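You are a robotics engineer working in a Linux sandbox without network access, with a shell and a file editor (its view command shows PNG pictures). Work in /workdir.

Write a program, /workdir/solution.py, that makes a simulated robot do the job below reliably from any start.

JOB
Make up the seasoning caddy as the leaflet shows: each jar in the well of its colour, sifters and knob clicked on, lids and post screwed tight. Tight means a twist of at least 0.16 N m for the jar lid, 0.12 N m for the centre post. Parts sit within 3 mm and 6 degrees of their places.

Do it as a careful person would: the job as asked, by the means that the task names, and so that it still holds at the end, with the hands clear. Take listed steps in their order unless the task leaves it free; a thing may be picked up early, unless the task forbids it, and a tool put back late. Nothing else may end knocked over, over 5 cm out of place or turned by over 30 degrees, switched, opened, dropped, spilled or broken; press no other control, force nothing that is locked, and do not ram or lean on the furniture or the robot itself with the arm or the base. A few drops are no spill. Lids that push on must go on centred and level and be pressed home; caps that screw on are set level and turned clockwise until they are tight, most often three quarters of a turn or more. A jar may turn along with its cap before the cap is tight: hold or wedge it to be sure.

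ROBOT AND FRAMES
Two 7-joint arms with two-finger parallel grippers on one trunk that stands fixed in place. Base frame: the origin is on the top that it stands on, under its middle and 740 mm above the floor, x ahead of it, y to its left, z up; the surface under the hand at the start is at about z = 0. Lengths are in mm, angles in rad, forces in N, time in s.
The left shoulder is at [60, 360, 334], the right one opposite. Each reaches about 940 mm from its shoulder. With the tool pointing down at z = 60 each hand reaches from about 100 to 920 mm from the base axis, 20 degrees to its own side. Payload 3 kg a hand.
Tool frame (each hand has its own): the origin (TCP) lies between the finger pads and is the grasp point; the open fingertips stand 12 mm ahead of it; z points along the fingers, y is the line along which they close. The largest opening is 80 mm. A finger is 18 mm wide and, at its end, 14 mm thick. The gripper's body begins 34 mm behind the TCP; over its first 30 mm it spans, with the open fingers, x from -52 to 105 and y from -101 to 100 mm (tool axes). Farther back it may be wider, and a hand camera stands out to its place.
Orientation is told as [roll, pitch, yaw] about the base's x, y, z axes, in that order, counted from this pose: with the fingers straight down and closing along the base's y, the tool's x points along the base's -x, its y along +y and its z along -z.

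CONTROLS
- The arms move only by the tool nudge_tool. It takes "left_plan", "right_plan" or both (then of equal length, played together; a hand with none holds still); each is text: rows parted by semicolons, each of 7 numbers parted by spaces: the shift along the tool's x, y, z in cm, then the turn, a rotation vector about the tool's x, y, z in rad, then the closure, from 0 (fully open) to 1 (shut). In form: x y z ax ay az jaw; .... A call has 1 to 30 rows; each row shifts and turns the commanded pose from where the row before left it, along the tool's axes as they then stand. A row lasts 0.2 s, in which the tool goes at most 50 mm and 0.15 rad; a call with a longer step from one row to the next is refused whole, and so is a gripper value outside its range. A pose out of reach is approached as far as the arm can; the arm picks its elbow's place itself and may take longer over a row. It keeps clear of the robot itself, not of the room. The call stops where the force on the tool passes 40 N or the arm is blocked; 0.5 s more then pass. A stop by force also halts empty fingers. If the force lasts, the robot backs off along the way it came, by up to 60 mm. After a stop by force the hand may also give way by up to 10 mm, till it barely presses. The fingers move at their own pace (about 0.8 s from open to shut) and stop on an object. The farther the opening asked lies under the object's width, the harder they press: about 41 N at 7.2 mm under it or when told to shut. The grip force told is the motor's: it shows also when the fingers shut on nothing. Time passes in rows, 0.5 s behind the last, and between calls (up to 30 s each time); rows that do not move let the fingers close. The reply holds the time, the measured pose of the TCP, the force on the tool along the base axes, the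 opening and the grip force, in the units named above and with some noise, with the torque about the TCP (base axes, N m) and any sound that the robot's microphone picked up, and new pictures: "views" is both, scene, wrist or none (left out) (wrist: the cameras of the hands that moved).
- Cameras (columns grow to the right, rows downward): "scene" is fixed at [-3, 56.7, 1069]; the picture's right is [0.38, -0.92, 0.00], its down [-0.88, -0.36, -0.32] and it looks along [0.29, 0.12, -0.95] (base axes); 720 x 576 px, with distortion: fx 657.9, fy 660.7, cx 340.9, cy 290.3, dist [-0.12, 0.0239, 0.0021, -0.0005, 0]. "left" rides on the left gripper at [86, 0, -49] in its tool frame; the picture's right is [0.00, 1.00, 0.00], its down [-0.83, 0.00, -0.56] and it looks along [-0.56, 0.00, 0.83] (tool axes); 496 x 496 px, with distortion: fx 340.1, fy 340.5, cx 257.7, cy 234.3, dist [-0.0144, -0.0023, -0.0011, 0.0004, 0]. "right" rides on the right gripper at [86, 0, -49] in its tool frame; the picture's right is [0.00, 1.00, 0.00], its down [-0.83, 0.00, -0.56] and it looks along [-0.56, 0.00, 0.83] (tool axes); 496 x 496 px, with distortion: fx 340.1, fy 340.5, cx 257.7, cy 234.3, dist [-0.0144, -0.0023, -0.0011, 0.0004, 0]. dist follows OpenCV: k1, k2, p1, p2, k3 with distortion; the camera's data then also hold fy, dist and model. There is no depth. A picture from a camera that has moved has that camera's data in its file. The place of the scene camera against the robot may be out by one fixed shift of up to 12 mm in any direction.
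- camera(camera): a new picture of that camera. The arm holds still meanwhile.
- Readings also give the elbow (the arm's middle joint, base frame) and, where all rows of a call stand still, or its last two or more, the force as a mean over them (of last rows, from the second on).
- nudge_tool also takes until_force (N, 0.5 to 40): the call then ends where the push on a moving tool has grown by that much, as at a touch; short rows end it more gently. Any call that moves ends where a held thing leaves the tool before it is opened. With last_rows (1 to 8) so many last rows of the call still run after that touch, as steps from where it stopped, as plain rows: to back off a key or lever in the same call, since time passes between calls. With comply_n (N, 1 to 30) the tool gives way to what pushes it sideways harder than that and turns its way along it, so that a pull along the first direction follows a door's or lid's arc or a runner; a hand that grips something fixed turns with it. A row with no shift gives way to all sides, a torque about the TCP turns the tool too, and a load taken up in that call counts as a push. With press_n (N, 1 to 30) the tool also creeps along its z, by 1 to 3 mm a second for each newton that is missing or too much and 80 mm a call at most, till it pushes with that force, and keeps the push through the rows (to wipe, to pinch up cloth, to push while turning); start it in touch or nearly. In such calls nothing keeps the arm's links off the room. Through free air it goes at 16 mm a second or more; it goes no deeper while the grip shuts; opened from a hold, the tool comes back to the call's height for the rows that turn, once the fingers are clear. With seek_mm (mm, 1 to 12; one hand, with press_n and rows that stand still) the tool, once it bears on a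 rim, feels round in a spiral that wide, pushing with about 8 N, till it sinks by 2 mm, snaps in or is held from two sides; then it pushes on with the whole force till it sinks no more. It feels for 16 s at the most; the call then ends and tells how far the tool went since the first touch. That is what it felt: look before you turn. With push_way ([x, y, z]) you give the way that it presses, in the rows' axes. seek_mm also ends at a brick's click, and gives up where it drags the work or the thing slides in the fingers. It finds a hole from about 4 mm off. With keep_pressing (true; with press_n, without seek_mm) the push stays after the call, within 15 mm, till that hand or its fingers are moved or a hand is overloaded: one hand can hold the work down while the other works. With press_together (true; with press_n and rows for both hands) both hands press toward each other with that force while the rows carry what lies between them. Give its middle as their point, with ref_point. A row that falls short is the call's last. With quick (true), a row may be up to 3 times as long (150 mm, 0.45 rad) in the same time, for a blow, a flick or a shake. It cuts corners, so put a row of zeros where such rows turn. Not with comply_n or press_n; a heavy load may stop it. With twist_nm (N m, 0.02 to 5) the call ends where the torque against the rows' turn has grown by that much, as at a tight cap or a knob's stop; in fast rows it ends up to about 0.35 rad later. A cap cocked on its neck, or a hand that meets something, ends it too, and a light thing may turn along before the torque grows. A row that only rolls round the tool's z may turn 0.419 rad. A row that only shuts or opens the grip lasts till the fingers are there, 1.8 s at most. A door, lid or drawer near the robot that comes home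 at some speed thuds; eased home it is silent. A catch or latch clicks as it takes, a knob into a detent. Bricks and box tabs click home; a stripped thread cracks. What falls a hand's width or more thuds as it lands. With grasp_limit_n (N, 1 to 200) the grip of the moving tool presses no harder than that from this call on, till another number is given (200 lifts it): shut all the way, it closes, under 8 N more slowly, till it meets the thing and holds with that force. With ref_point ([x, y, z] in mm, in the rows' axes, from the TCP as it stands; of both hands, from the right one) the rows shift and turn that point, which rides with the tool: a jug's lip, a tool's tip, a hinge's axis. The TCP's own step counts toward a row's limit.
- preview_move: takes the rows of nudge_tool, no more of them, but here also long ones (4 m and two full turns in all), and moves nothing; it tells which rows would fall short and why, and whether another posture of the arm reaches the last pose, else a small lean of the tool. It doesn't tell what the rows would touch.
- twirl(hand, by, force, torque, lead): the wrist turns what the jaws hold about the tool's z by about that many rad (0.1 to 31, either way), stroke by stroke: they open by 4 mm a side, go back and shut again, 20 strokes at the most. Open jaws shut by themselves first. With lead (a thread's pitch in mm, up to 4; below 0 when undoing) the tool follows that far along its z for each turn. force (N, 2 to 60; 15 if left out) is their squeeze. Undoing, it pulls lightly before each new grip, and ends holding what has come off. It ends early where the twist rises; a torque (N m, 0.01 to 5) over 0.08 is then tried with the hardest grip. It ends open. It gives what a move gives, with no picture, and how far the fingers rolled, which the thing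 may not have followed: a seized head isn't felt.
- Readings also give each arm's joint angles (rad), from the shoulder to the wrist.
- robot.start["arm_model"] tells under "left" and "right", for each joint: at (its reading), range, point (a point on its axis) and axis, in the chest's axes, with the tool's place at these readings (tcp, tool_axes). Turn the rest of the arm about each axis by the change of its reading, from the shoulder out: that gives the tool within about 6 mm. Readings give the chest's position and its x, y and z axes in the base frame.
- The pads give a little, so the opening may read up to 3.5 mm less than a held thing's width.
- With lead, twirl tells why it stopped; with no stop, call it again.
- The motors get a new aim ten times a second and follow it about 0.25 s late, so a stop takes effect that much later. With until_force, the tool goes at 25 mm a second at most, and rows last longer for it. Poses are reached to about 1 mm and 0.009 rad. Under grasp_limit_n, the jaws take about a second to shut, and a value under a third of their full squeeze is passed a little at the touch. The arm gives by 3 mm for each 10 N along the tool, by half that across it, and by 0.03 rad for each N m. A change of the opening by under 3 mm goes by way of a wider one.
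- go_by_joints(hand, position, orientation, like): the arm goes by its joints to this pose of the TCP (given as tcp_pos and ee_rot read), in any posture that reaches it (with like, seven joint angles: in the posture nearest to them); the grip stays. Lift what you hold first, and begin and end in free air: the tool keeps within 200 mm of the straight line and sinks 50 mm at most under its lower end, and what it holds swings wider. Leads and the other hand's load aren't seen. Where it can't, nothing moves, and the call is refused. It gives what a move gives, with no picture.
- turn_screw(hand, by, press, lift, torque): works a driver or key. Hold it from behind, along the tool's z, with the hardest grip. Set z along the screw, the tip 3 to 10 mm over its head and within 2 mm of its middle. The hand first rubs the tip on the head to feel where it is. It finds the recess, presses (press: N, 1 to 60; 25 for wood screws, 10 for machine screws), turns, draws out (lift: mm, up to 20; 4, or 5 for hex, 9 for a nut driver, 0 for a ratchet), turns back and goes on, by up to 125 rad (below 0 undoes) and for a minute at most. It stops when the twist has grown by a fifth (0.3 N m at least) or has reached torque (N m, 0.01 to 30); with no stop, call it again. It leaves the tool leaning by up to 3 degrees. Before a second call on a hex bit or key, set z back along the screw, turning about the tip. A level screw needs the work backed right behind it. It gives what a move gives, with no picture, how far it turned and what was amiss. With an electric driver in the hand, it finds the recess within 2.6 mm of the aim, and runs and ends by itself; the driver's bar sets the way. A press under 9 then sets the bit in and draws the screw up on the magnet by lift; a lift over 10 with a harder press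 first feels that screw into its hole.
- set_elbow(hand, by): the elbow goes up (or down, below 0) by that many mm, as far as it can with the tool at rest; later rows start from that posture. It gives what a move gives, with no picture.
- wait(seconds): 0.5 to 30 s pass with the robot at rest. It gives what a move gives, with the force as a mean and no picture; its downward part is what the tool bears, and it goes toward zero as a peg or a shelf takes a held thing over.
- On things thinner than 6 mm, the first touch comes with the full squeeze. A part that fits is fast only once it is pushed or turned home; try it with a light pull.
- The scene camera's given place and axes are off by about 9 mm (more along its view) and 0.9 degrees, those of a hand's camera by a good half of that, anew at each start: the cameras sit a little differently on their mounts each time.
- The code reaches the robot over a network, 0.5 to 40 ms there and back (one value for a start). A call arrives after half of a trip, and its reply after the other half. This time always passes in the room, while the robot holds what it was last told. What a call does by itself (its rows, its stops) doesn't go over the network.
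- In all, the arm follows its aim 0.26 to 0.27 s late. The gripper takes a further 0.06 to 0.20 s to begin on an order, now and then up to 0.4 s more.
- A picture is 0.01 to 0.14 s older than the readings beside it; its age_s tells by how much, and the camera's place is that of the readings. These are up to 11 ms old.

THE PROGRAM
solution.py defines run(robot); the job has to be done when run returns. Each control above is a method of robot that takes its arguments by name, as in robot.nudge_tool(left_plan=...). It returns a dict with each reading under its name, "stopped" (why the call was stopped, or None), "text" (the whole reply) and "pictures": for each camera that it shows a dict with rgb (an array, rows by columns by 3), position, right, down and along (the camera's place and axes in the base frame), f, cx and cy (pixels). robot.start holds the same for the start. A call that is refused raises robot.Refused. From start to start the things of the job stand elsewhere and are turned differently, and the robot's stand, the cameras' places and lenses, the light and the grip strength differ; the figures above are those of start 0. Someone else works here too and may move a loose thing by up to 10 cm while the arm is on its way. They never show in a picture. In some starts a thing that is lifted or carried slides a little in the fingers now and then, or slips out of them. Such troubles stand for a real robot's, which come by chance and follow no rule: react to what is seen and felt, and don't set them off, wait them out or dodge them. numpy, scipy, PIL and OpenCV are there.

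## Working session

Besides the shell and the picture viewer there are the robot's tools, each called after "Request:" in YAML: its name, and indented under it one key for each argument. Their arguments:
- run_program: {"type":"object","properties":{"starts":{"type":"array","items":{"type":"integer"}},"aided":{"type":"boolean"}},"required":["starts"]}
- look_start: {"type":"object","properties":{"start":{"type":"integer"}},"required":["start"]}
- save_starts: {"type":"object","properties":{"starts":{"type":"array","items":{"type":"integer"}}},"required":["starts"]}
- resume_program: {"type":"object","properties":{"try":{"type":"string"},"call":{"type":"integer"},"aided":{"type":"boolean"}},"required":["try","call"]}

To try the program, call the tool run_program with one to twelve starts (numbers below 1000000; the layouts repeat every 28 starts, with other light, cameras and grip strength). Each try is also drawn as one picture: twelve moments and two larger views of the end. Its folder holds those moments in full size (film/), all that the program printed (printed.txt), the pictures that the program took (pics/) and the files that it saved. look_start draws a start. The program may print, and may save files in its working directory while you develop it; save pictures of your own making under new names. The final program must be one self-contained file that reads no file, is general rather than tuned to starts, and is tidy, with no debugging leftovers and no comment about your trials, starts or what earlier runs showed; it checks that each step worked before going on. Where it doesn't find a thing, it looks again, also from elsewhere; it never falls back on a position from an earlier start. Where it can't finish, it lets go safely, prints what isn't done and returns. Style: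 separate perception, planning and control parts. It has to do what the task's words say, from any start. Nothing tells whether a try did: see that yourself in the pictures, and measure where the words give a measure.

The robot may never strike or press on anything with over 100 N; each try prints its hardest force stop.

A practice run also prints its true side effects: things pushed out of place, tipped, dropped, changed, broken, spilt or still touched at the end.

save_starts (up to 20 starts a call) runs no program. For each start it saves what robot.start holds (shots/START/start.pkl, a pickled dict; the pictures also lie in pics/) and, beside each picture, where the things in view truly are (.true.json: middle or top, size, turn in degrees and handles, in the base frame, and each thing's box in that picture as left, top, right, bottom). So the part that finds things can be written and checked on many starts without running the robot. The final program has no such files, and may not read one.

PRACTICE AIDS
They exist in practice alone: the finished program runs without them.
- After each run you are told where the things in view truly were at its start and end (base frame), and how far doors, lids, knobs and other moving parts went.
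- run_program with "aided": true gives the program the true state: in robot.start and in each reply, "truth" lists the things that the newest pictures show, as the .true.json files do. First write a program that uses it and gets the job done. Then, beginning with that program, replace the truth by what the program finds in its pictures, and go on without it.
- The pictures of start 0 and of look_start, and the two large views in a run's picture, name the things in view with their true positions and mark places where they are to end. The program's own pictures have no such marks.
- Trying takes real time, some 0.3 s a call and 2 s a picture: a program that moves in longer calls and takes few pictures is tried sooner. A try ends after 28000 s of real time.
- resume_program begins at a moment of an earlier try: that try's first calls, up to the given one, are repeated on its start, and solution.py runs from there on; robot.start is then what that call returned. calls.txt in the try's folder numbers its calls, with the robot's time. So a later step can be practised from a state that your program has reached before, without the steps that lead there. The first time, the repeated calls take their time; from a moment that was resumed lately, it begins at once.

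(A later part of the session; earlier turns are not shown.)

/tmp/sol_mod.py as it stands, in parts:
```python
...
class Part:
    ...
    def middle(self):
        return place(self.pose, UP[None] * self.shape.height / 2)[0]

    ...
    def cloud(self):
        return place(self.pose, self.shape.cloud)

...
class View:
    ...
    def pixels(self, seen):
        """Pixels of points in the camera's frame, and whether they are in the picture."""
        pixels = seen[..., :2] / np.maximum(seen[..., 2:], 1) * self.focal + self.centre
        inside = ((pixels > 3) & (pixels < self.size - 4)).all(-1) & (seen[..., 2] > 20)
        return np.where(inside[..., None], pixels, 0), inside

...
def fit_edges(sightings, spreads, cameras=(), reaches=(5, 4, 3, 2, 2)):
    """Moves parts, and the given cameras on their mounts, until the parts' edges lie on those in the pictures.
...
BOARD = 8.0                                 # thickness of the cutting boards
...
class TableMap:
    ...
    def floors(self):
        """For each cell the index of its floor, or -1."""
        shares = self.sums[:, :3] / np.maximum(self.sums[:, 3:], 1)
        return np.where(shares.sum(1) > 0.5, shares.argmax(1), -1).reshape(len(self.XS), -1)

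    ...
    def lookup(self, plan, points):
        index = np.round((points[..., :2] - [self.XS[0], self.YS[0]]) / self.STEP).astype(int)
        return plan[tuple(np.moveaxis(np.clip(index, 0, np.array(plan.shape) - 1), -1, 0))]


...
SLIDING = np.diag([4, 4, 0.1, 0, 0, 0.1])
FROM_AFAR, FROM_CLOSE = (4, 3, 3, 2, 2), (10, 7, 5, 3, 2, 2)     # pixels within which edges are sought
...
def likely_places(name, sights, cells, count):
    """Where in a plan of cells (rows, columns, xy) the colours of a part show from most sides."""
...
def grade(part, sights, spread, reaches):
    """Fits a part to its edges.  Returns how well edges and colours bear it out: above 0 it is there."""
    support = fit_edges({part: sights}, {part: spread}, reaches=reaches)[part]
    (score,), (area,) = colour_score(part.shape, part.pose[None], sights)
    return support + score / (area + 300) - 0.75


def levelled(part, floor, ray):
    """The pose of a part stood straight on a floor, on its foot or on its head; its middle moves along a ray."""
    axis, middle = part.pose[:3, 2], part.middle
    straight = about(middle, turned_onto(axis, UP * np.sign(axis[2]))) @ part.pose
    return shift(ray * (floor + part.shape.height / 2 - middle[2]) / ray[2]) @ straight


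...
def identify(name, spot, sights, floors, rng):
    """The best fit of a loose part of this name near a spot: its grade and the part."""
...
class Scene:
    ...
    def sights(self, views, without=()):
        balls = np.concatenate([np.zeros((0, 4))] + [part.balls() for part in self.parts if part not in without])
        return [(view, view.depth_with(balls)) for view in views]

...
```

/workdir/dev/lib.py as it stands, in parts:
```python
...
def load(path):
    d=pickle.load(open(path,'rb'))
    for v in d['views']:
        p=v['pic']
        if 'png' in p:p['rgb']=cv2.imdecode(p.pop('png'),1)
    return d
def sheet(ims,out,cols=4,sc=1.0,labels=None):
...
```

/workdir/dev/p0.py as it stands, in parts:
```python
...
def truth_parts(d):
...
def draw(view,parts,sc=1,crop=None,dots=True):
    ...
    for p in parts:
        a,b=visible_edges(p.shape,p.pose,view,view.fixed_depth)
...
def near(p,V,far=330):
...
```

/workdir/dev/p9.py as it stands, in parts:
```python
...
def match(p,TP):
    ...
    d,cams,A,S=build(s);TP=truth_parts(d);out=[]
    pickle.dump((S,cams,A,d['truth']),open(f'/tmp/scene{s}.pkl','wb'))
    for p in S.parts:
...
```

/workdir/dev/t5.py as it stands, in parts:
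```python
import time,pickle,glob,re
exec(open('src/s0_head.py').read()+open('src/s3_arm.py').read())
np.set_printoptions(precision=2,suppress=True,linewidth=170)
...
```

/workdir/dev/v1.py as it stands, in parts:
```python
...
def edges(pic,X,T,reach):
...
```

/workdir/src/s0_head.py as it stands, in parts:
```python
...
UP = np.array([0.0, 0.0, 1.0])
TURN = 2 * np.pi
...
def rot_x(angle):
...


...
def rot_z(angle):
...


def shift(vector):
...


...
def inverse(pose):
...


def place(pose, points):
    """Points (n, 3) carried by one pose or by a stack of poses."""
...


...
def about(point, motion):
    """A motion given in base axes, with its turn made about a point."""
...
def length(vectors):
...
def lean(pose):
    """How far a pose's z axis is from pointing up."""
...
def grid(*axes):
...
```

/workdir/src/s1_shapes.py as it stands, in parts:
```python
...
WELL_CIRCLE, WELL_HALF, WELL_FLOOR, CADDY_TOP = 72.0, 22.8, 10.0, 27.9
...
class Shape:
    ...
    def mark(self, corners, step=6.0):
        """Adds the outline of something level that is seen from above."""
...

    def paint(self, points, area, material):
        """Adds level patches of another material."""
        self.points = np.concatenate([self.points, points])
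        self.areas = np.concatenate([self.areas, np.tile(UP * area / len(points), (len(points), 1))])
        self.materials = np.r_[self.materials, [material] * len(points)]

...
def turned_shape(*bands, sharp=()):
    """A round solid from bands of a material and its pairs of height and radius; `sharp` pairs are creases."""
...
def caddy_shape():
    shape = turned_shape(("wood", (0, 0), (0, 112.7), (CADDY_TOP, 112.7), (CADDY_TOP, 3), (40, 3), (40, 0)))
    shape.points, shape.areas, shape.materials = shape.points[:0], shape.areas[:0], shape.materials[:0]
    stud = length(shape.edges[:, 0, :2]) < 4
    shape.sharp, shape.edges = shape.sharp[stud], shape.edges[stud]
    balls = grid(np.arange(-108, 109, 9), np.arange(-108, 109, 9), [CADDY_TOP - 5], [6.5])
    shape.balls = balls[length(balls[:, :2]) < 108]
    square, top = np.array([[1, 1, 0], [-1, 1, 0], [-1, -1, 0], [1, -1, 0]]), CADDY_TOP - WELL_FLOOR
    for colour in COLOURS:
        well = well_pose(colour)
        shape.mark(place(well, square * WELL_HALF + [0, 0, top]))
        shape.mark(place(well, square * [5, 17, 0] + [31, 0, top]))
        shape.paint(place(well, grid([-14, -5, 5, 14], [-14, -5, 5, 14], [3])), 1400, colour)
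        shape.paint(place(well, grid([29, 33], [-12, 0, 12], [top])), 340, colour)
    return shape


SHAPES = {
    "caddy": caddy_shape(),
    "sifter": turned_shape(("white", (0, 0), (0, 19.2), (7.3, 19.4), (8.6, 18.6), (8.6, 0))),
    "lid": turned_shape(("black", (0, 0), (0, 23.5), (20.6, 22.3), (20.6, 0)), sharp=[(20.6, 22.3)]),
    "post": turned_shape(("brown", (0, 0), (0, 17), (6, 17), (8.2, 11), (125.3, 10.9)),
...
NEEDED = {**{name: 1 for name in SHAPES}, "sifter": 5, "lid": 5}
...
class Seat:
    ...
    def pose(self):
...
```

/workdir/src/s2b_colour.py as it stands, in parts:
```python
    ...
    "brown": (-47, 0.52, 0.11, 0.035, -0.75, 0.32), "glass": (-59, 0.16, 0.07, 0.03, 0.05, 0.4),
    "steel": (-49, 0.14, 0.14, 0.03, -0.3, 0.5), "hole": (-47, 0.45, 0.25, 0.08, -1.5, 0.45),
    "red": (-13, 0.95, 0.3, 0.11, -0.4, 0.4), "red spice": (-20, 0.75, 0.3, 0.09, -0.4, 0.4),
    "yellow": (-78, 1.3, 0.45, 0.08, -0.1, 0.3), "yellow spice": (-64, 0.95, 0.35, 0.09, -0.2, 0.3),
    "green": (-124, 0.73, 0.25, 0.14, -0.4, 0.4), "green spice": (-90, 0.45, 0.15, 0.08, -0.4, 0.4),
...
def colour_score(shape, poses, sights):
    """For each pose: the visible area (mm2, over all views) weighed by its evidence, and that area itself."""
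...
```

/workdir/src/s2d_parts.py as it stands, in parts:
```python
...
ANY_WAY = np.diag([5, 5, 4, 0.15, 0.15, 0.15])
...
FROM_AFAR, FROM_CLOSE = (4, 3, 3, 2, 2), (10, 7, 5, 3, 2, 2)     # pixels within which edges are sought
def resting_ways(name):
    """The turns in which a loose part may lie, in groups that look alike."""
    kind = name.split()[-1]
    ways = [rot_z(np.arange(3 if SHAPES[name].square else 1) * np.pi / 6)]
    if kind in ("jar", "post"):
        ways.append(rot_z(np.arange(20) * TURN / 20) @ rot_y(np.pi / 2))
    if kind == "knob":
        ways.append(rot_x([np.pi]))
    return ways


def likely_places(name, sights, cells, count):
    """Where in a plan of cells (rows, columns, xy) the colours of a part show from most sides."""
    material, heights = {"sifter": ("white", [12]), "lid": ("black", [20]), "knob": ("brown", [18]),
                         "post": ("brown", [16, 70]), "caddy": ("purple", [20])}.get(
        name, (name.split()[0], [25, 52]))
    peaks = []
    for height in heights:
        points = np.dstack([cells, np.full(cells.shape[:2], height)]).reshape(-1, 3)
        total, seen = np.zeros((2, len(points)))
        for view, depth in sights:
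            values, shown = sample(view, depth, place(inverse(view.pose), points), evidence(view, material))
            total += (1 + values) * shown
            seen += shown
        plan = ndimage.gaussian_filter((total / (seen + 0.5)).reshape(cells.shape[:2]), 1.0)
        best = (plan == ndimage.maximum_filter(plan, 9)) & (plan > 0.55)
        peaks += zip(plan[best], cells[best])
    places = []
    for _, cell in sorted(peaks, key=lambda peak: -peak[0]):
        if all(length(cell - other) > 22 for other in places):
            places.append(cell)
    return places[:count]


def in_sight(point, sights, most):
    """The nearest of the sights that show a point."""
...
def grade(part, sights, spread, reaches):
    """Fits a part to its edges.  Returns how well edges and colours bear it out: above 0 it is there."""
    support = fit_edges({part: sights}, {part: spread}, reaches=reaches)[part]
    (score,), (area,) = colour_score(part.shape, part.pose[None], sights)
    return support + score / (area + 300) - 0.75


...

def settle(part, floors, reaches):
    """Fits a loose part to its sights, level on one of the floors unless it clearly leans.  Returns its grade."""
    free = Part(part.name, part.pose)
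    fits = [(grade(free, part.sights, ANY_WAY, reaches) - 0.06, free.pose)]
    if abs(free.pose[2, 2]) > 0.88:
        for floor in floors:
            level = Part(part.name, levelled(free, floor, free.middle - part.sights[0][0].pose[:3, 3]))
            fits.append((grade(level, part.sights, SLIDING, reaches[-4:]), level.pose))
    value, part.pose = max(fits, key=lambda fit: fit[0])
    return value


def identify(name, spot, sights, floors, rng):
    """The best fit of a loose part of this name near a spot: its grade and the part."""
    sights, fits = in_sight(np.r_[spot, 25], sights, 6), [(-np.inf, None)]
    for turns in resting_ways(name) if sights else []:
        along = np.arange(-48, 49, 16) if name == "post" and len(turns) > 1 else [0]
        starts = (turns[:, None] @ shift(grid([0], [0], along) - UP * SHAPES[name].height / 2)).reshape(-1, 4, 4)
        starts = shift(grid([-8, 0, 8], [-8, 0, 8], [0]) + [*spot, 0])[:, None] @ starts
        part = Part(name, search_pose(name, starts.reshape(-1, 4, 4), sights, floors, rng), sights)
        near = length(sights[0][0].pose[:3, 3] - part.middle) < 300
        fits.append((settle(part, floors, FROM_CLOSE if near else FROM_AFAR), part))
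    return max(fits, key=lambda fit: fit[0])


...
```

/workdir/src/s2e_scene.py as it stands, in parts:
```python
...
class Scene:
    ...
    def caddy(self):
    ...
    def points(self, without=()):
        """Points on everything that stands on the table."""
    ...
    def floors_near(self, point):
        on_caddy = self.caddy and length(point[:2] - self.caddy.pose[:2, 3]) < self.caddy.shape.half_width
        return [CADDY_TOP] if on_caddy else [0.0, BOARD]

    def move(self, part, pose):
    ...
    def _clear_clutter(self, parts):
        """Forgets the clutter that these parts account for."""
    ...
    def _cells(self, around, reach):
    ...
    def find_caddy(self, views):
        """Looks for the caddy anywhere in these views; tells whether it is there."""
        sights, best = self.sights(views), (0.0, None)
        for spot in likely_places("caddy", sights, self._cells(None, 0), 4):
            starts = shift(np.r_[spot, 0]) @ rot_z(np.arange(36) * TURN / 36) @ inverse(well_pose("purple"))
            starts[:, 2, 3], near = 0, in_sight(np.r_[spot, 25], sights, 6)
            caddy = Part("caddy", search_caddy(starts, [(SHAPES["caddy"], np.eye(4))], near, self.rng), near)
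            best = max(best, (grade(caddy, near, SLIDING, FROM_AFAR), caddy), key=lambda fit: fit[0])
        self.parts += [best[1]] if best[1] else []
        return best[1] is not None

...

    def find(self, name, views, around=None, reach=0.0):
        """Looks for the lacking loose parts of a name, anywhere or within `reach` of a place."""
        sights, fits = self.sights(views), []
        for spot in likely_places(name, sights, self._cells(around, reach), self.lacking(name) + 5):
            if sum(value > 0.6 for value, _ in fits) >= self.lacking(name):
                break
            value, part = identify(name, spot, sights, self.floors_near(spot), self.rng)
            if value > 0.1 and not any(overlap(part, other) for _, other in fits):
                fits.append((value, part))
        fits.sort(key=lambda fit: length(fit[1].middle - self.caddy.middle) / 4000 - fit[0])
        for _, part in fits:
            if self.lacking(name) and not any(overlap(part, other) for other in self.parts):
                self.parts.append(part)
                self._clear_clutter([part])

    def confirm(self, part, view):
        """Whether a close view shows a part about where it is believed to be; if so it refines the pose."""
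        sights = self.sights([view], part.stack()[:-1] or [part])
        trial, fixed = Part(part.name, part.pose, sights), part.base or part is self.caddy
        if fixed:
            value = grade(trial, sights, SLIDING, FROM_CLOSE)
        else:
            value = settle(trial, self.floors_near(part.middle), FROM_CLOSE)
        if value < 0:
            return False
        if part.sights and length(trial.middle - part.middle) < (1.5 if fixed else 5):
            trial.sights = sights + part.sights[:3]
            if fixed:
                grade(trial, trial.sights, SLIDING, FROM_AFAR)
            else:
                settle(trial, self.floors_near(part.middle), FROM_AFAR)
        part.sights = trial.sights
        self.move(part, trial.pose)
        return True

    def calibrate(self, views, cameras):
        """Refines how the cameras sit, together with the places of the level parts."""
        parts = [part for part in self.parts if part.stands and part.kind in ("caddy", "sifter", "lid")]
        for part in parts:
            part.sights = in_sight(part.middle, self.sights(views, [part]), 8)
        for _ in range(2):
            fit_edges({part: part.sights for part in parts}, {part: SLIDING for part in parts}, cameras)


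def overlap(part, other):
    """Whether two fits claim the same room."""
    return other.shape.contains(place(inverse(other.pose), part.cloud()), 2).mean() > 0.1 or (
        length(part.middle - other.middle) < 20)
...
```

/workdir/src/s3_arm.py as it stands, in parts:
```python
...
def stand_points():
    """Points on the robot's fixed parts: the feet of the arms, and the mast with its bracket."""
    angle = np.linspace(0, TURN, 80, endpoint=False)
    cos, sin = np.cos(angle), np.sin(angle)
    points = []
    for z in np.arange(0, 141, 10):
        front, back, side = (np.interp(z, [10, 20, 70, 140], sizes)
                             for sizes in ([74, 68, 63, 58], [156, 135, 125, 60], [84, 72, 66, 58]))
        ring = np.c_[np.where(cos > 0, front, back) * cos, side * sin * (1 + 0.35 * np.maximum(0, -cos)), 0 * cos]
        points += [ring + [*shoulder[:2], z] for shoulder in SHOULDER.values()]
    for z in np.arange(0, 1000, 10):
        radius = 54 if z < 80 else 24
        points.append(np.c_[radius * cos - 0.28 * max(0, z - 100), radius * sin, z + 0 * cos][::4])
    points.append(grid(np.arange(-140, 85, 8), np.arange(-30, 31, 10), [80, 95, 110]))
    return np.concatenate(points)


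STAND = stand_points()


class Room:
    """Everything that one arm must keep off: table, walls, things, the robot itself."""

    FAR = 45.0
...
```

```bash
cd /workdir; cat > dev/q1.py <<'E'
from dev.p9 import *
S,cams,A,truth=pickle.load(open('/tmp/scene27.pkl','rb'));TP=truth_parts(dict(truth=truth))
ims=[]
for p in [p for p in S.parts if p.name=='sifter' and not p.stands][:2]:
    m,e=match(p,TP);q=Part('sifter',levelled(m,round(m.t['foot_top_z'][0]),UP));vs=near(q,A,260)
    print(grade(q,[(v,v.fixed_depth) for v in vs],SLIDING,FROM_CLOSE),q.middle-m.t['centre'])
    for v,_ in p.sights[:2]:
        ims.append(draw(v,[p],10,150));ims.append(draw(v,[q],10,150))
    for v in vs[:2]:
        ims.append(draw(v,[q],3,150));ims.append(draw(v,[Part('sifter',shift([0,0,-200])@q.pose)]*0+[q],3,150)*0+cv2.resize(np.pad(v.rgb,((50,50),(50,50),(0,0)))[tuple(slice(c,c+100) for c in v.pixels(place(inverse(v.pose),q.middle[None]))[0][0].astype(int)[::-1])],None,fx=3,fy=3,interpolation=cv2.INTER_CUBIC))
sheet(ims,'dev/m.jpg',4)
E
python3 -m dev.q1
```

```text
0.9482600210111078 [ 0.61  0.22 -0.79]
0.8774708680926437 [ 0.35  0.28 -0.71]
```

View /workdir/dev/m.jpg

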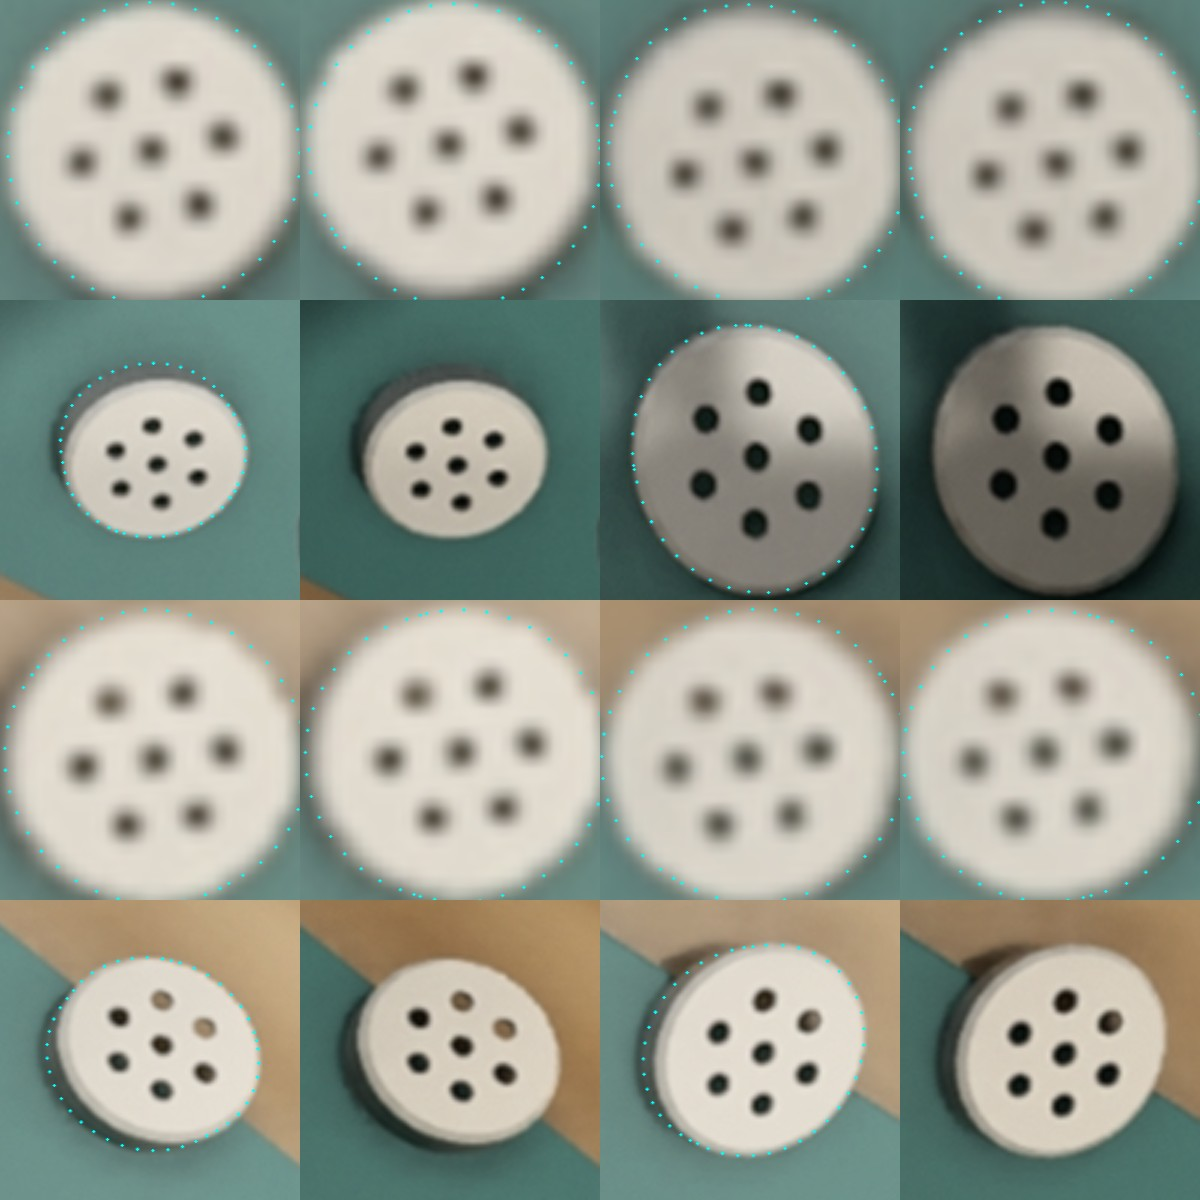

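```bash
cd /workdir; python3 - <<'E'
p='src/s1_shapes.py';s=open(p).read()
s=s.replace('''    def paint(self, points''','''    def keep_edges(self, chosen):
        self.edges, self.sharp = self.edges[chosen], self.sharp[chosen]

    def paint(self, points''')
s=s.replace('''    stud = length(shape.edges[:, 0, :2]) < 4
    shape.sharp, shape.edges = shape.sharp[stud], shape.edges[stud]
''','''    shape.keep_edges(length(shape.edges[:, 0, :2]) < 4)
''')
s=s.replace('''SHAPES = {
    "caddy": caddy_shape(),
    "sifter": turned_shape(("white", (0, 0), (0, 19.2), (7.3, 19.4), (8.6, 18.6), (8.6, 0))),
''','''def sifter_shape():
    """Its side lies in shade, so only the rim and the middle hole count as edges."""
    shape = turned_shape(("shade", (0, 0), (0, 19.2)), ("white", (7.3, 19.4), (8.6, 18.6), (8.6, 0)),
                         sharp=[(7.3, 19.4)])
    shape.keep_edges(shape.edges[:, 0, 2] > 6)
    shape.mark(place(rot_z(np.arange(8) * TURN / 8), np.array([[2.0, 0, 8.6]]))[:, 0])
    return shape


SHAPES = {
    "caddy": caddy_shape(),
    "sifter": sifter_shape(),
''')
open(p,'w').write(s)
p='src/s2b_colour.py';s=open(p).read()
s=s.replace('''"hole": (-47, 0.45, 0.25, 0.08, -1.5, 0.45),
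''','''"hole": (-47, 0.45, 0.25, 0.08, -1.5, 0.45),
    "shade": (-61, 0.12, 0.1, 0.08, -0.2, 0.6),
''')
open(p,'w').write(s)
p='src/s2e_scene.py';s=open(p).read()
s=s.replace('''        on_caddy = self.caddy and length(point[:2] - self.caddy.pose[:2, 3]) < self.caddy.shape.half_width
        return [CADDY_TOP] if on_caddy else [0.0, BOARD]
''','''        """The heights on which a loose part may stand about here."""
        if length(point[:2] - self.caddy.pose[:2, 3]) < self.caddy.shape.half_width:
            return [CADDY_TOP]
        return np.unique(self.table.lookup(self.floor, point[:2] + grid([-32, 0, 32], [-32, 0, 32])))
''')
open(p,'w').write(s)
E
cat > dev/q2.py <<'E'
from dev.p9 import *
for s in (11,6,7,21,13,3,10,18):
    S,cams,A,truth=pickle.load(open(f'/tmp/scene{s}.pkl','rb'));TP=truth_parts(dict(truth=truth))
    V=[v for v in A if v.tag in('start','side','survey')];allp=S.parts
    for name in ('red jar','lid','sifter'):
        S.parts=[p for p in allp if p.name!=name and length(p.middle[1]-S.caddy.middle[1])<600]
        sights=S.sights(V);out=[]
        for spot in likely_places(name,sights,S._cells(None,0),NEEDED[name]+5):
            g,p=identify(name,spot,sights,S.floors_near(spot),S.rng)
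            if p is None or g<-.1:continue
            (sc,),(ar,)=colour_score(p.shape,p.pose[None],p.sights);c=sc/(ar+300)
            m,e=match(p,TP);tag=f"T{np.degrees(lean(p.pose)):.0f}:{m.t['tilt']}" if m.name==name and length(e)<20 else str((p.middle[:2]-[0,S.caddy.middle[1]]).astype(int))
            out.append(f'{tag} {g+.75-c:.2f} {c:.2f}')
        print(s,name,' | '.join(out).replace('0.','.'))
E
python3 -m dev.q2
```

```text
Traceback (most recent call last):
  File "/workdir/dev/q2.py", line 6, in <module>
    S.parts=[p for p in allp if p.name!=name and length(p.middle[1]-S.caddy.middle[1])<600]
                                                 ~~~~~~^^^^^^^^^^^^^^^^^^^^^^^^^^^^^^^
  File "/tmp/sol_mod.py", line 95, in length
    return np.linalg.norm(vectors, axis=-1)
           ~~~~~~~~~~~~~~^^^^^^^^^^^^^^^^^^
numpy.exceptions.AxisError: axis -1 is out of bounds for array of dimension 0
```

```bash
cd /workdir; sed -i 's/length(p.middle\[1\]-S/abs(p.middle[1]-S/' dev/q2.py; python3 -m dev.q2
```

```text
11 red jar [ 293 -737] .45 .27 | [ 292 -718] .46 .26 | [ 293 -757] .45 .25 | [ 365 -636] .44 .40
11 lid T13:13 .91 .80 | T0:0 .96 .75 | T0:0 .97 .69 | T0:0 .99 .64 | T0:0 .96 .65 | [  506 -1069] .13 .76 | [  368 -1072] .33 .74 | [ 226 -933] .78 .63
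11 sifter T0:0 1.00 .89 | T6:20 .85 .73 | T0:0 1.00 .69 | T0:0 1.00 .71 | [ 593 -555] .24 .79 | [ 668 -572] .21 .79 | T0:0 .96 .59 | [  352 -1040] .67 .43 | [  390 -1073] .33 .72
6 red jar [ 293 -722] .40 .29 | T1:0 .77 .81 | [ 374 -621] .52 .35
6 lid T0:0 .98 .71 | T0:0 .96 .71 | T0:0 .95 .62 | T0:0 .98 .59 | T0:0 .92 .72 | [ 249 -948] .59 .70 | [ 801 -583] .50 .48 | [ 803 -606] .58 .51 | [ 804 -338] .41 .74
6 sifter T0:0 1.00 .91 | T0:0 1.00 .88 | T0:0 1.00 .85 | T11:21 .86 .77 | T0:0 1.00 .63 | [ 666 -580] .26 .73 | [ 246 -926] .55 .61 | [665 157] .29 .58 | [  324 -1071] .28 .62
7 red jar [ 372 -606] .46 .42 | [ 294 -734] .36 .34 | [ 301 -737] .34 .36 | [ 297 -746] .39 .37
7 lid T14:20 .65 .84 | T0:0 .85 .80 | T0:0 .87 .71 | T0:0 .90 .62 | [ 244 -939] .52 .67 | T0:0 .92 .65 | [792 601] .25 .64 | [810 542] .29 .65 | [ 244 -884] .59 .42
7 sifter T0:0 .90 .87 | T0:0 .95 .79 | [ 241 -905] .60 .80 | T0:0 1.00 .66 | T0:0 1.00 .66 | [ 628 -180] .23 .57 | [ 350 -969] .41 .44 | T5:0 .94 .49 | [ 668 -551] .27 .72
21 red jar [ 295 -747] .55 .25 | [ 521 -588] .40 .63 | [ 309 -730] .43 .43 | [ 275 -750] .36 .36 | [ 371 -618] .59 .53
21 lid T0:0 .92 .64 | T0:0 .96 .70 | T0:0 .99 .63 | T0:0 .98 .77 | T0:0 .98 .57 | [ 801 -132] .42 .57 | [788 457] .31 .51 | [774 525] .61 .71
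21 sifter T16:15 .94 .83 | T0:0 .90 .72 | T0:0 .99 .77 | T8:15 .85 .73 | T7:0 .94 .71 | [ 626 -101] .28 .65 | [ 245 -927] .69 .79 | [702 278] .30 .52 | [ 664 -557] .43 .37
13 red jar [ 314 -730] .45 .31 | [ 298 -720] .46 .38 | [ 276 -750] .43 .35 | [ 523 -592] .40 .58
13 lid T0:0 .96 .81 | T12:12 .90 .73 | T0:0 .96 .74 | T0:0 .97 .68 | T0:0 .99 .66 | [ 803 -358] .28 .63 | [ 801 -381] .34 .53 | [ 803 -460] .33 .56 | [804 410] .37 .77
13 sifter T0:0 .99 .84 | T0:0 .94 .83 | T0:0 1.00 .72 | T0:0 1.00 .87 | [ 668 -557] .22 .60 | T0:0 1.00 .64 | [ 286 -856] .86 .56 | [ 637 -217] .16 .57 | [ 336 -841] .59 .13 | [  58 -239] .83 .47
3 red jar T0:0 .79 .72 | [ 373 -630] .47 .42
3 lid T0:13 .69 .76 | T0:0 .97 .67 | T15:15 .88 .80 | T0:0 .98 .62 | [ 240 -951] .69 .69 | T0:0 .95 .72 | [567 651] .36 .57 | [624 114] .67 .72 | [791 571] .22 .86
3 sifter [ 669 -556] .31 .86 | T0:0 .99 .80 | T10:22 .78 .65 | T0:0 1.00 .54 | [ 599 -556] .13 .68 | T0:0 .99 .81 | [ 239 -937] .67 .64 | [ 662 -267] .20 .63 | T0:0 .98 .61 | [660 117] .43 .58
10 red jar T94:90 .41 .58 | [ 305 -747] .46 .21 | [ 296 -745] .42 .40 | [ 521 -596] .43 .64 | [ 376 -622] .42 .37
10 lid T0:0 .97 .67 | T0:0 .96 .79 | T0:0 .98 .65 | [ 246 -955] .58 .70 | T0:0 .98 .66 | T0:0 .97 .78 | [791 642] .50 .65 | [ 363 -993] .47 .43
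10 sifter T0:0 .96 .87 | T0:0 1.00 .85 | T0:0 1.00 .83 | T0:0 1.00 .73 | [ 244 -927] .63 .78 | T0:0 1.00 .66 | [ 666 -556] .21 .62 | [ 351 -985] .42 .47 | [73 40] .33 .68
18 red jar T88:90 .63 .78 | [ 322 -741] .46 .25 | [ 308 -731] .43 .26 | [ 275 -751] .34 .36
18 lid T0:17 .64 .77 | T17:17 .84 .84 | T0:0 .89 .71 | T0:0 .94 .66 | T0:0 .96 .63 | [ 239 -965] .61 .83 | [ 245 -900] .62 .41 | [  356 -1002] .39 .56 | [788 544] .21 .62
18 sifter T0:0 1.00 .91 | T0:0 1.00 .91 | T16:18 .89 .83 | T0:0 1.00 .76 | [ 242 -940] .80 .82 | [ 669 -564] .19 .73 | T0:0 1.00 .70 | [ 342 -854] .58 .11 | [  54 -703] .52 .72 | [  58 -137] .86 .49
```

```bash
cd /workdir; cat > dev/q3.py <<'E'
from dev.p9 import *
ims=[]
for s in (11,7,21,13,10):
    S,cams,A,truth=pickle.load(open(f'/tmp/scene{s}.pkl','rb'));TP=truth_parts(dict(truth=truth))
    V=[v for v in A if v.tag in('start','side','survey')];S.parts=[p for p in S.parts if p.name!='red jar']
    m=[q for q in TP if q.name=='red jar']
    sights=S.sights(V);pl=likely_places('red jar',sights,S._cells(None,0),60)
    if not m:print(s,'not in truth');continue
    m=m[0];d=[length(p-m.middle[:2]) for p in pl];print(s,m.t['centre'],m.t['tilt'],'rank',np.argmin(d),len(pl),min(d))
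    g,p=identify('red jar',pl[np.argmin(d)],sights,S.floors_near(m.middle),S.rng);print(g,p.middle)
    for v,_ in p.sights[:4]:ims.append(draw(v,[p],3,140))
sheet(ims,'dev/m.jpg',4)
E
python3 -m dev.q3
```

```text
11 [110.0, 6.0, 48.0] 0 rank 7 23 8.246211251235321
0.6131971547600119 [109.51   7.29  45.49]
7 [76.0, 796.0, 48.0] 0 rank 10 24 16.1245154965971
0.5142922682628512 [ 77.19 796.45  45.98]
21 [72.0, 521.0, 48.0] 0 rank 6 20 12.041594578792296
0.822805020538838 [ 71.41 520.27  47.69]
13 [76.0, 96.0, 48.0] 0 rank 13 34 25.059928172283335
0.6516936533651267 [77.11 96.56 46.07]
10 [461.0, 558.0, 22.0] 90 rank 0 29 26.40075756488817
0.2799233580295853 [451.17 573.21  21.86]
```

```bash
cd /workdir; python3 - <<'E'
p='src/s2d_parts.py';s=open(p).read()
s=s.replace('''def likely_places(name, sights, cells, count):
    """Where in a plan of cells (rows, columns, xy) the colours of a part show from most sides."""''','''def likely_places(name, sights, cells, expected):
    """Where in a plan of cells (rows, columns, xy) the colours of a part show; clear and near places first."""''')
s=s.replace('''    for _, cell in sorted(peaks, key=lambda peak: -peak[0]):
        if all(length(cell - other) > 22 for other in places):
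            places.append(cell)
    return places[:count]
''','''    for _, cell in sorted(peaks, key=lambda peak: length(peak[1] - expected[:2]) / 700 - peak[0]):
        if all(length(cell - other) > 22 for other in places):
            places.append(cell)
    return places
''')
s=s.replace("return support + score / (area + 300) - 0.75","return support + 0.6 * score / (area + 300) - 0.7")
s=s.replace('''        along = np.arange(-48, 49, 16) if name == "post" and len(turns) > 1 else [0]
''','''        along = np.arange(-48, 49, 16) if name == "post" and len(turns) > 1 else [0]
        aside = np.arange(-24, 25, 8) if name.endswith("jar") else [-8, 0, 8]
''').replace("shift(grid([-8, 0, 8], [-8, 0, 8], [0]) + [*spot, 0])","shift(grid(aside, aside, [0]) + [*spot, 0])")
open(p,'w').write(s)
p='src/s2e_scene.py';s=open(p).read()
s=s.replace('''likely_places("caddy", sights, self._cells(None, 0), 4):''','''likely_places("caddy", sights, self._cells(None, 0), np.array([300, 0]))[:8]:''')
a=s.index('    def find(self');b=s.index('    def confirm')
s=s[:a]+'''    def find(self, name, views, around=None, reach=0.0):
        """Looks for the lacking loose parts of a name, anywhere or within `reach` of a place.

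        The farther from the caddy something lies, the better it has to match to count as a part of its kit.
        """
        sights, fits, lacking = self.sights(views), [], self.lacking(name)
        expected = self.caddy.middle if around is None else around
        for spot in likely_places(name, sights, self._cells(around, reach), expected)[:lacking + 9]:
            if sum(value > 0.5 for value, _ in fits) >= lacking:
                break
            value, part = identify(name, spot, sights, self.floors_near(spot), self.rng)
            if part and length(STAND - part.middle).min() > 16 and not any(overlap(part, p) for p in self.parts):
                value -= max(0, length(part.middle - self.caddy.middle) - 620) / 400
                rivals = [fit for fit in fits if overlap(part, fit[1])]
                if all(value > fit[0] for fit in rivals):
                    fits = [fit for fit in fits if fit not in rivals] + [(value, part)]
        found = [part for value, part in sorted(fits, key=lambda fit: -fit[0])[:lacking] if value > 0.15]
        self.parts += found
        self._clear_clutter(found)
        return found

'''+s[b:]
s=s.replace('''        for _ in range(2):
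            fit_edges({part: part.sights for part in parts}, {part: SLIDING for part in parts}, cameras)
''','''        for _ in range(2):
            fit_edges({part: part.sights for part in parts}, {part: SLIDING for part in parts}, cameras)
        for part in self.parts:
            if part is not self.caddy:
                part.sights = in_sight(part.middle, self.sights(views, [part]), 5) or part.sights
                settle(part, self.floors_near(part.middle), FROM_AFAR)
''')
open(p,'w').write(s)
E
(python3 -m dev.p9 0 8 27 3 11 6 > /tmp/a.txt 2>&1 &  python3 -m dev.p9 7 10 18 21 22 13 > /tmp/b.txt 2>&1; wait); cat /tmp/a.txt /tmp/b.txt
cat > dev/q4.py <<'E'
from dev.p9 import *
ims=[]
for s in (0,8,3,22,10,11):
    S,cams,A,truth=pickle.load(open(f'/tmp/scene{s}.pkl','rb'))
    im=np.array([(200,150,90),(220,220,190),(40,150,150),(0,0,0)],np.uint8)[S.table.floors()];im[S.floor>0]//=np.array([1,2,1],np.uint8);im=cv2.resize(im,None,fx=2,fy=2,interpolation=0)
    def dots(P,c):
        for x,y,z in P:im[int((x+144)/4)%im.shape[0],int((y+1204)/4)%im.shape[1]]=c if c else (255,255-int(z*2),0)
    dots(S.leaflets,(100,100,255))
    for p in S.parts:dots(p.cloud(),(255,255,255))
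    dots(S.clutter,None)
    ims.append(im[::-1,::-1])
sheet(ims,'dev/m.jpg',2,1.2)
E
python3 -m dev.q4
```

```text
== 0 t [5, 36, 1, 9] lacking {} clutter 969
   yellow jar [ 1.  0. -4.] 1:0 | blue jar [ 0. -0. -4.] 1:0 | knob?yellow jar [-65.  87. -39.] 6:0 | lid?sifter [-157. -102.    5.] 0:0
== 8 t [5, 30, 0, 9] lacking {} clutter 899
   knob [-1. -2. -4.] 180:24
== 27 t [4, 32, 1, 10] lacking {} clutter 906
   knob?red jar [102.  68. -33.] 0:0
== 3 t [5, 34, 1, 8] lacking {} clutter 1477
   post?red jar [-2. 66. 20.] 0:0 | knob?blue jar [ -11. -110.  -33.] 0:0 | sifter [-1.  0. -3.] 12:22
== 11 t [5, 41, 1, 11] lacking {} clutter 1280
   yellow jar [-1.  1. -3.] 88:90 | blue jar?red jar [-140.   -3.  -26.] 89:0 | sifter [-1.  1. -3.] 6:20
== 6 t [6, 31, 1, 12] lacking {} clutter 841
   red jar [ 0.  1. -3.] 1:0 | green jar [ 0.  1. -3.] 1:0 | sifter [-1.  1. -2.] 11:21
== 7 t [5, 44, 1, 11] lacking {} clutter 1039
   knob [ 2. -3.  1.] 12:0
== 10 t [5, 26, 1, 10] lacking {} clutter 1134
   
== 18 t [4, 44, 1, 8] lacking {} clutter 1210
   lid [ 1.  0. -0.] 6:17
== 21 t [5, 33, 0, 10] lacking {} clutter 1088
   blue jar [-1. -1. -3.] 1:0 | knob [-0. -1. -4.] 180:18 | sifter [-0. -1. -3.] 4:15
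== 22 t [5, 44, 1, 9] lacking {} clutter 1169
   
== 13 t [5, 36, 0, 8] lacking {} clutter 978
   red jar [-1.  2. -2.] 6:0 | yellow jar [-1.  0. -4.] 1:0 | blue jar [ 1.  1. -0.] 87:90 | post?purple jar [-62.  30.  20.] 0:0 | knob?purple jar [ -19. -111.  -33.] 0:0 | lid [-123.   41.    1.] 7:0Traceback (most recent call last):
  File "<frozen runpy>", line 203, in _run_module_as_main
  File "<frozen runpy>", line 88, in _run_code
  File "/workdir/dev/q4.py", line 10, in <module>
    dots(S.clutter,None)
    ~~~~^^^^^^^^^^^^^^^^
  File "/workdir/dev/q4.py", line 7, in dots
    for x,y,z in P:im[int((x+144)/4)%im.shape[0],int((y+1204)/4)%im.shape[1]]=c if c else (255,255-int(z*2),0)
                   ~~^^^^^^^^^^^^^^^^^^^^^^^^^^^^^^^^^^^^^^^^^^^^^^^^^^^^^^^^
OverflowError: Python integer -1 out of bounds for uint8
```

```bash
cd /workdir; sed -i 's/255-int(z\*2)/255-int(z*1.9)/' dev/q4.py; python3 -m dev.q4; cat > dev/q5.py <<'E'
from dev.p9 import *
ims=[]
for s in (0,8,21,7,3,18):
    S,cams,A,truth=pickle.load(open(f'/tmp/scene{s}.pkl','rb'))
    p=[p for p in S.parts if p.name=='knob'][0];vs=sorted(near(p,A,600),key=lambda v:length(v.pose[:3,3]-p.middle))
    for v in vs[:3]:ims.append(draw(v,[p],int(length(v.pose[:3,3]-p.middle)/65),110))
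sheet(ims,'dev/m2.jpg',6)
E
python3 -m dev.q5
```

```text
(no output)
```

View /workdir/dev/m.jpg

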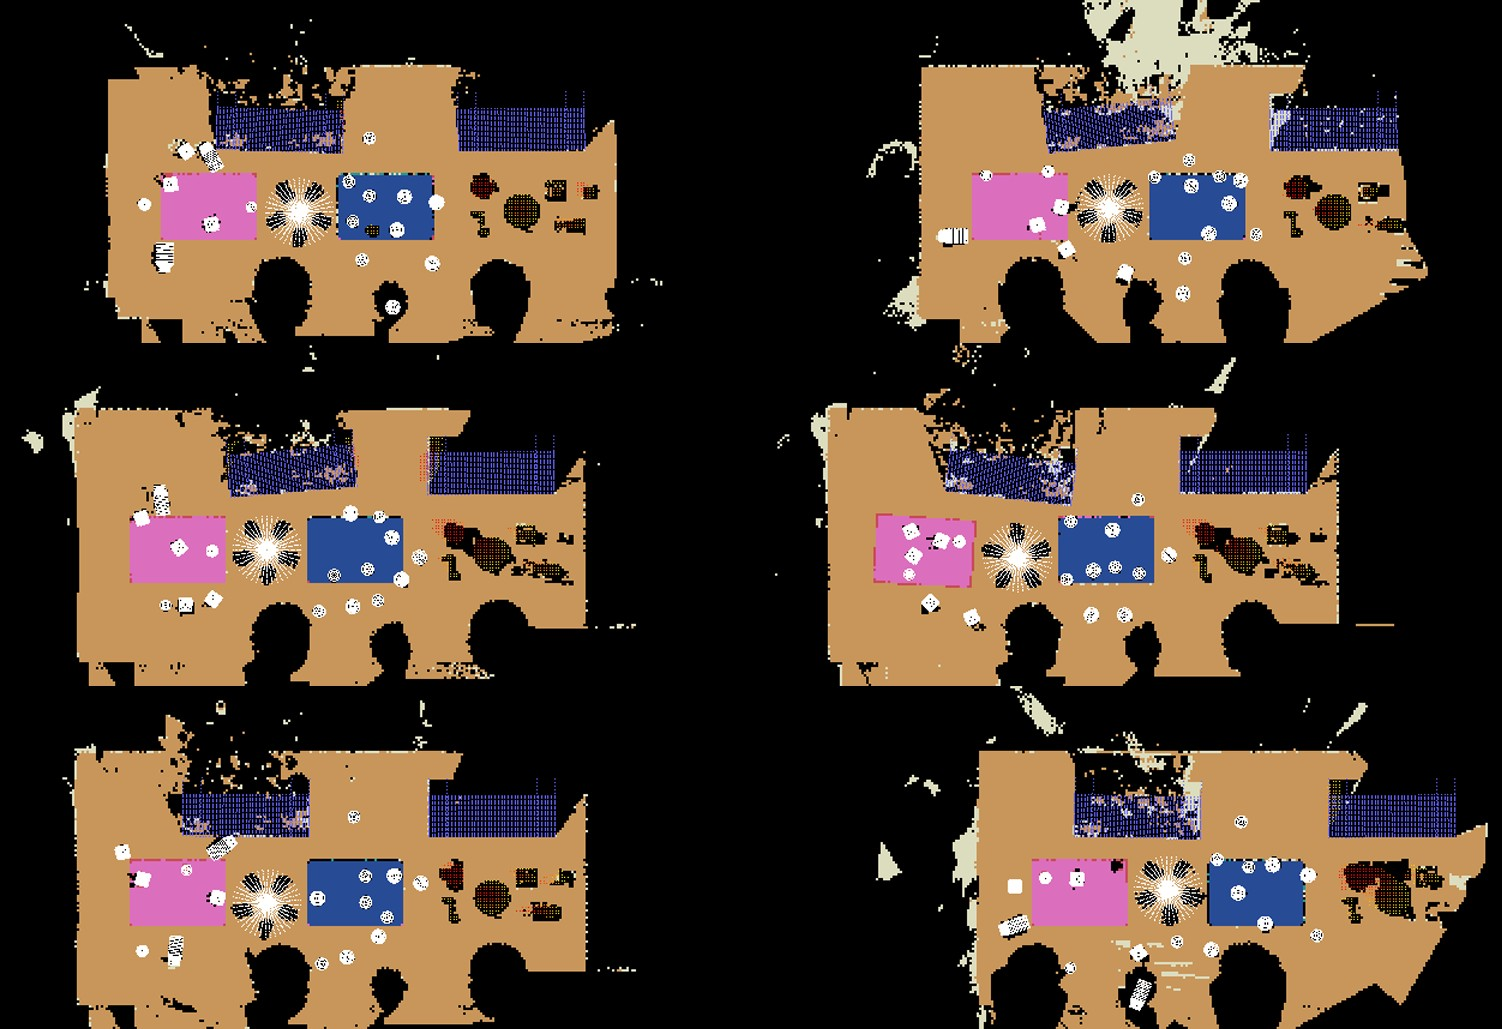

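View /workdir/dev/m2.jpg

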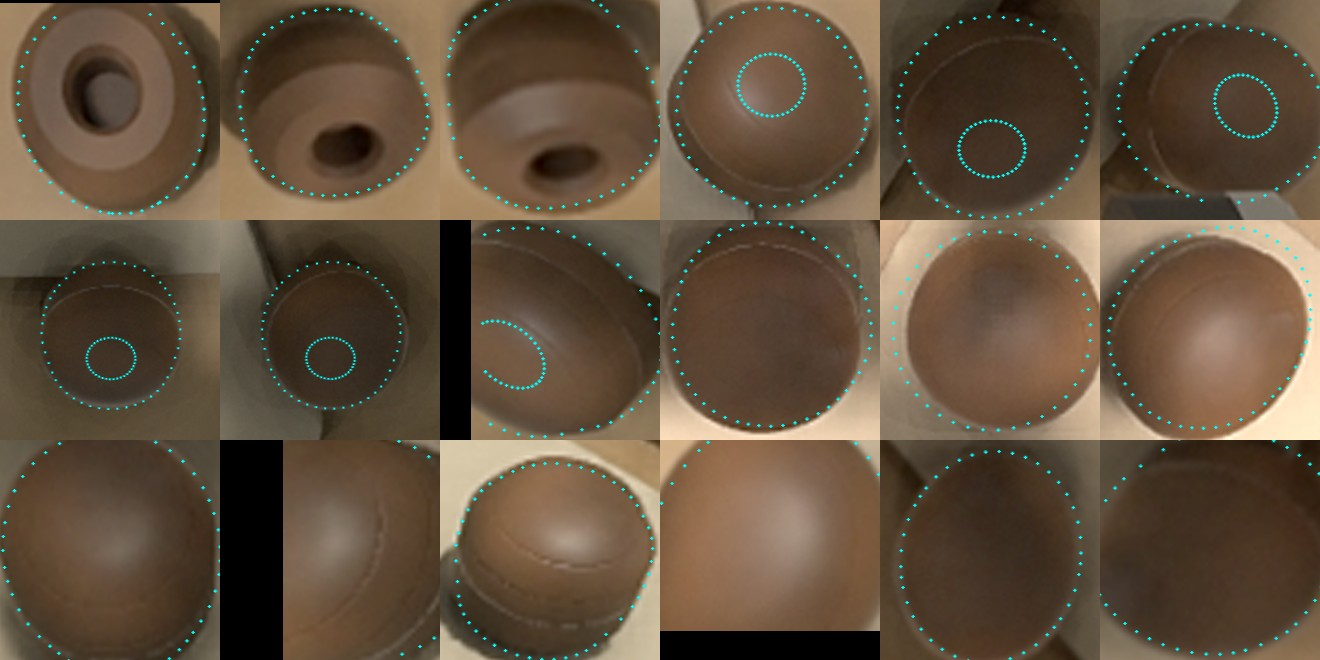

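```bash
cd /workdir; python3 - <<'E'
p='src/s2d_parts.py';s=open(p).read()
s=s.replace('''    if kind == "knob":
        ways.append(rot_x([np.pi]))
''','')
a=s.index('def settle(');b=s.index('def identify')
s=s[:a]+'''def shows_socket(knob):
    """Whether a dark hole shows in the top of a knob, which then lies on its head."""
    depths = []
    for view, _ in knob.sights[:3]:
        seen = place(inverse(view.pose), knob.middle[None] + UP * knob.shape.height / 2)
        (pixel,), scale = view.pixels(seen)[0], view.focal[0] / seen[0, 2]
        size = 2 * int(8 * scale) + 1
        patch = np.log(cv2.getRectSubPix(view.rgb, (3 * size, 3 * size), pixel.tolist()).mean(2) + 8)
        patch = ndimage.gaussian_filter(patch, max(0.8 * scale, 0.5))
        depths.append(ndimage.black_tophat(patch, size)[size:-size, size:-size].max())
    return np.median(depths) > 0.25


def settle(part, floors, reaches):
    """Fits a loose part to its sights, level on one of the floors unless it clearly leans.  Returns its grade.

    The round knob hardly shows a lean, so at a board's edge it is never taken to be level.
    """
    free = Part(part.name, part.pose)
    fits = [(grade(free, part.sights, ANY_WAY, reaches) - 0.06, free.pose)]
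    if part.kind == "knob":
        part.pose = free.pose
        if shows_socket(part) != (part.pose[2, 2] < 0):
            free.pose = about(free.middle, rot_x(np.pi)) @ free.pose
            fits = [(grade(free, part.sights, ANY_WAY, reaches) - 0.06, free.pose)]
        fits, floors = ([], floors) if len(floors) == 1 and abs(free.pose[2, 2]) > 0.8 else (fits, [])
    for floor in floors if abs(free.pose[2, 2]) > 0.8 else []:
        level = Part(part.name, levelled(free, floor, free.middle - part.sights[0][0].pose[:3, 3]))
        fits.append((grade(level, part.sights, SLIDING, reaches[-4:]), level.pose))
    value, part.pose = max(fits, key=lambda fit: fit[0])
    return value


'''+s[b:]
open(p,'w').write(s)
p='src/s2e_scene.py';s=open(p).read()
s=s.replace("if part and length(STAND - part.middle).min() > 16 and not","if part and not under_stand(part.middle) and not")
open(p,'w').write(s)
p='src/s3_arm.py';s=open(p).read()
s=s.replace('''    points.append(grid(np.arange(-140, 85, 8), np.arange(-30, 31, 10), [80, 95, 110]))
''','''    points += [np.c_[radius * cos, radius * sin, 75 + 0 * cos][::3] for radius in (32, 43)]
    points.append(grid(np.arange(-140, 85, 8), np.arange(-30, 31, 10), [80, 95, 110]))
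''')
s=s.replace('''STAND = stand_points()
''','''STAND = stand_points()


def under_stand(point):
    return length(STAND[STAND[:, 2] < 141, :2] - point[:2]).min() < 12
''')
open(p,'w').write(s)
E
cat > dev/q6.py <<'E'
from dev.p9 import *
for s in (0,8,21,7,3,18,10,11,22,27,6,13):
    S,cams,A,truth=pickle.load(open(f'/tmp/scene{s}.pkl','rb'))
    p=[p for p in S.parts if p.name=='knob'][0];out=[]
    for v,_ in in_sight(p.middle,S.sights([v for v in A if s not in(6,13) or A.index(v)<16],[p]),9):
        seen = place(inverse(v.pose), p.middle[None] + UP * 14.5)
        (pixel,), scale = v.pixels(seen)[0], v.focal[0] / seen[0, 2]
        size = 2 * int(8 * scale) + 1
        patch = np.log(cv2.getRectSubPix(v.rgb, (3 * size, 3 * size), pixel.tolist()).mean(2) + 8)
        patch = ndimage.gaussian_filter(patch, max(0.8 * scale, 0.5))
        out.append(f"{seen[0,2]:.0f}:{ndimage.black_tophat(patch, size)[size:-size, size:-size].max():.2f}")
    print(s,out)
E
python3 -m dev.q6
```

```text
0 ['198:1.52', '273:1.77', '301:1.70', '261:0.05', '442:1.37', '442:1.11', '414:1.52', '442:1.69', '440:1.08']
8 ['192:0.46', '194:0.15', '210:0.21', '278:0.56', '279:0.40', '330:0.49', '316:0.54', '303:0.58', '323:0.44']
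21 ['176:0.12', '176:0.15', '189:0.26', '212:0.11', '206:0.37', '245:0.22', '254:0.13', '278:0.46', '426:0.21']
7 ['184:0.20', '183:0.34', '198:0.44', '237:0.66', '217:0.17', '237:0.05', '244:0.08', '286:0.57', '274:0.22']
3 ['224:0.35', '202:0.30', '263:0.62', '229:0.35', '238:0.71', '238:0.55', '322:0.56', '350:0.47', '441:0.42']
18 ['147:0.25', '203:0.23', '227:0.36', '224:0.44', '283:0.42', '424:0.37', '438:0.44', '370:0.47', '438:0.15']
10 ['184:0.51', '188:0.13', '192:0.60', '237:0.42', '439:0.43', '437:0.56', '442:0.01', '632:0.43']
11 ['195:0.51', '196:0.70', '187:0.45', '196:0.37', '219:0.50', '277:0.62', '270:0.42', '416:0.47', '440:0.52']
22 ['186:0.43', '184:0.43', '179:0.42', '195:0.02', '231:0.09', '290:0.48', '319:0.26', '295:0.61', '337:0.53']
27 ['138:0.46', '212:0.44', '349:0.25', '425:0.56', '424:0.40', '427:0.38', '424:0.16', '411:0.01', '547:0.58']
6 ['431:0.14', '437:0.46', '430:0.60', '429:0.63', '440:0.23']
13 ['222:1.05', '249:0.70', '317:0.67', '435:0.40', '433:0.67', '434:0.34', '436:0.56']
```

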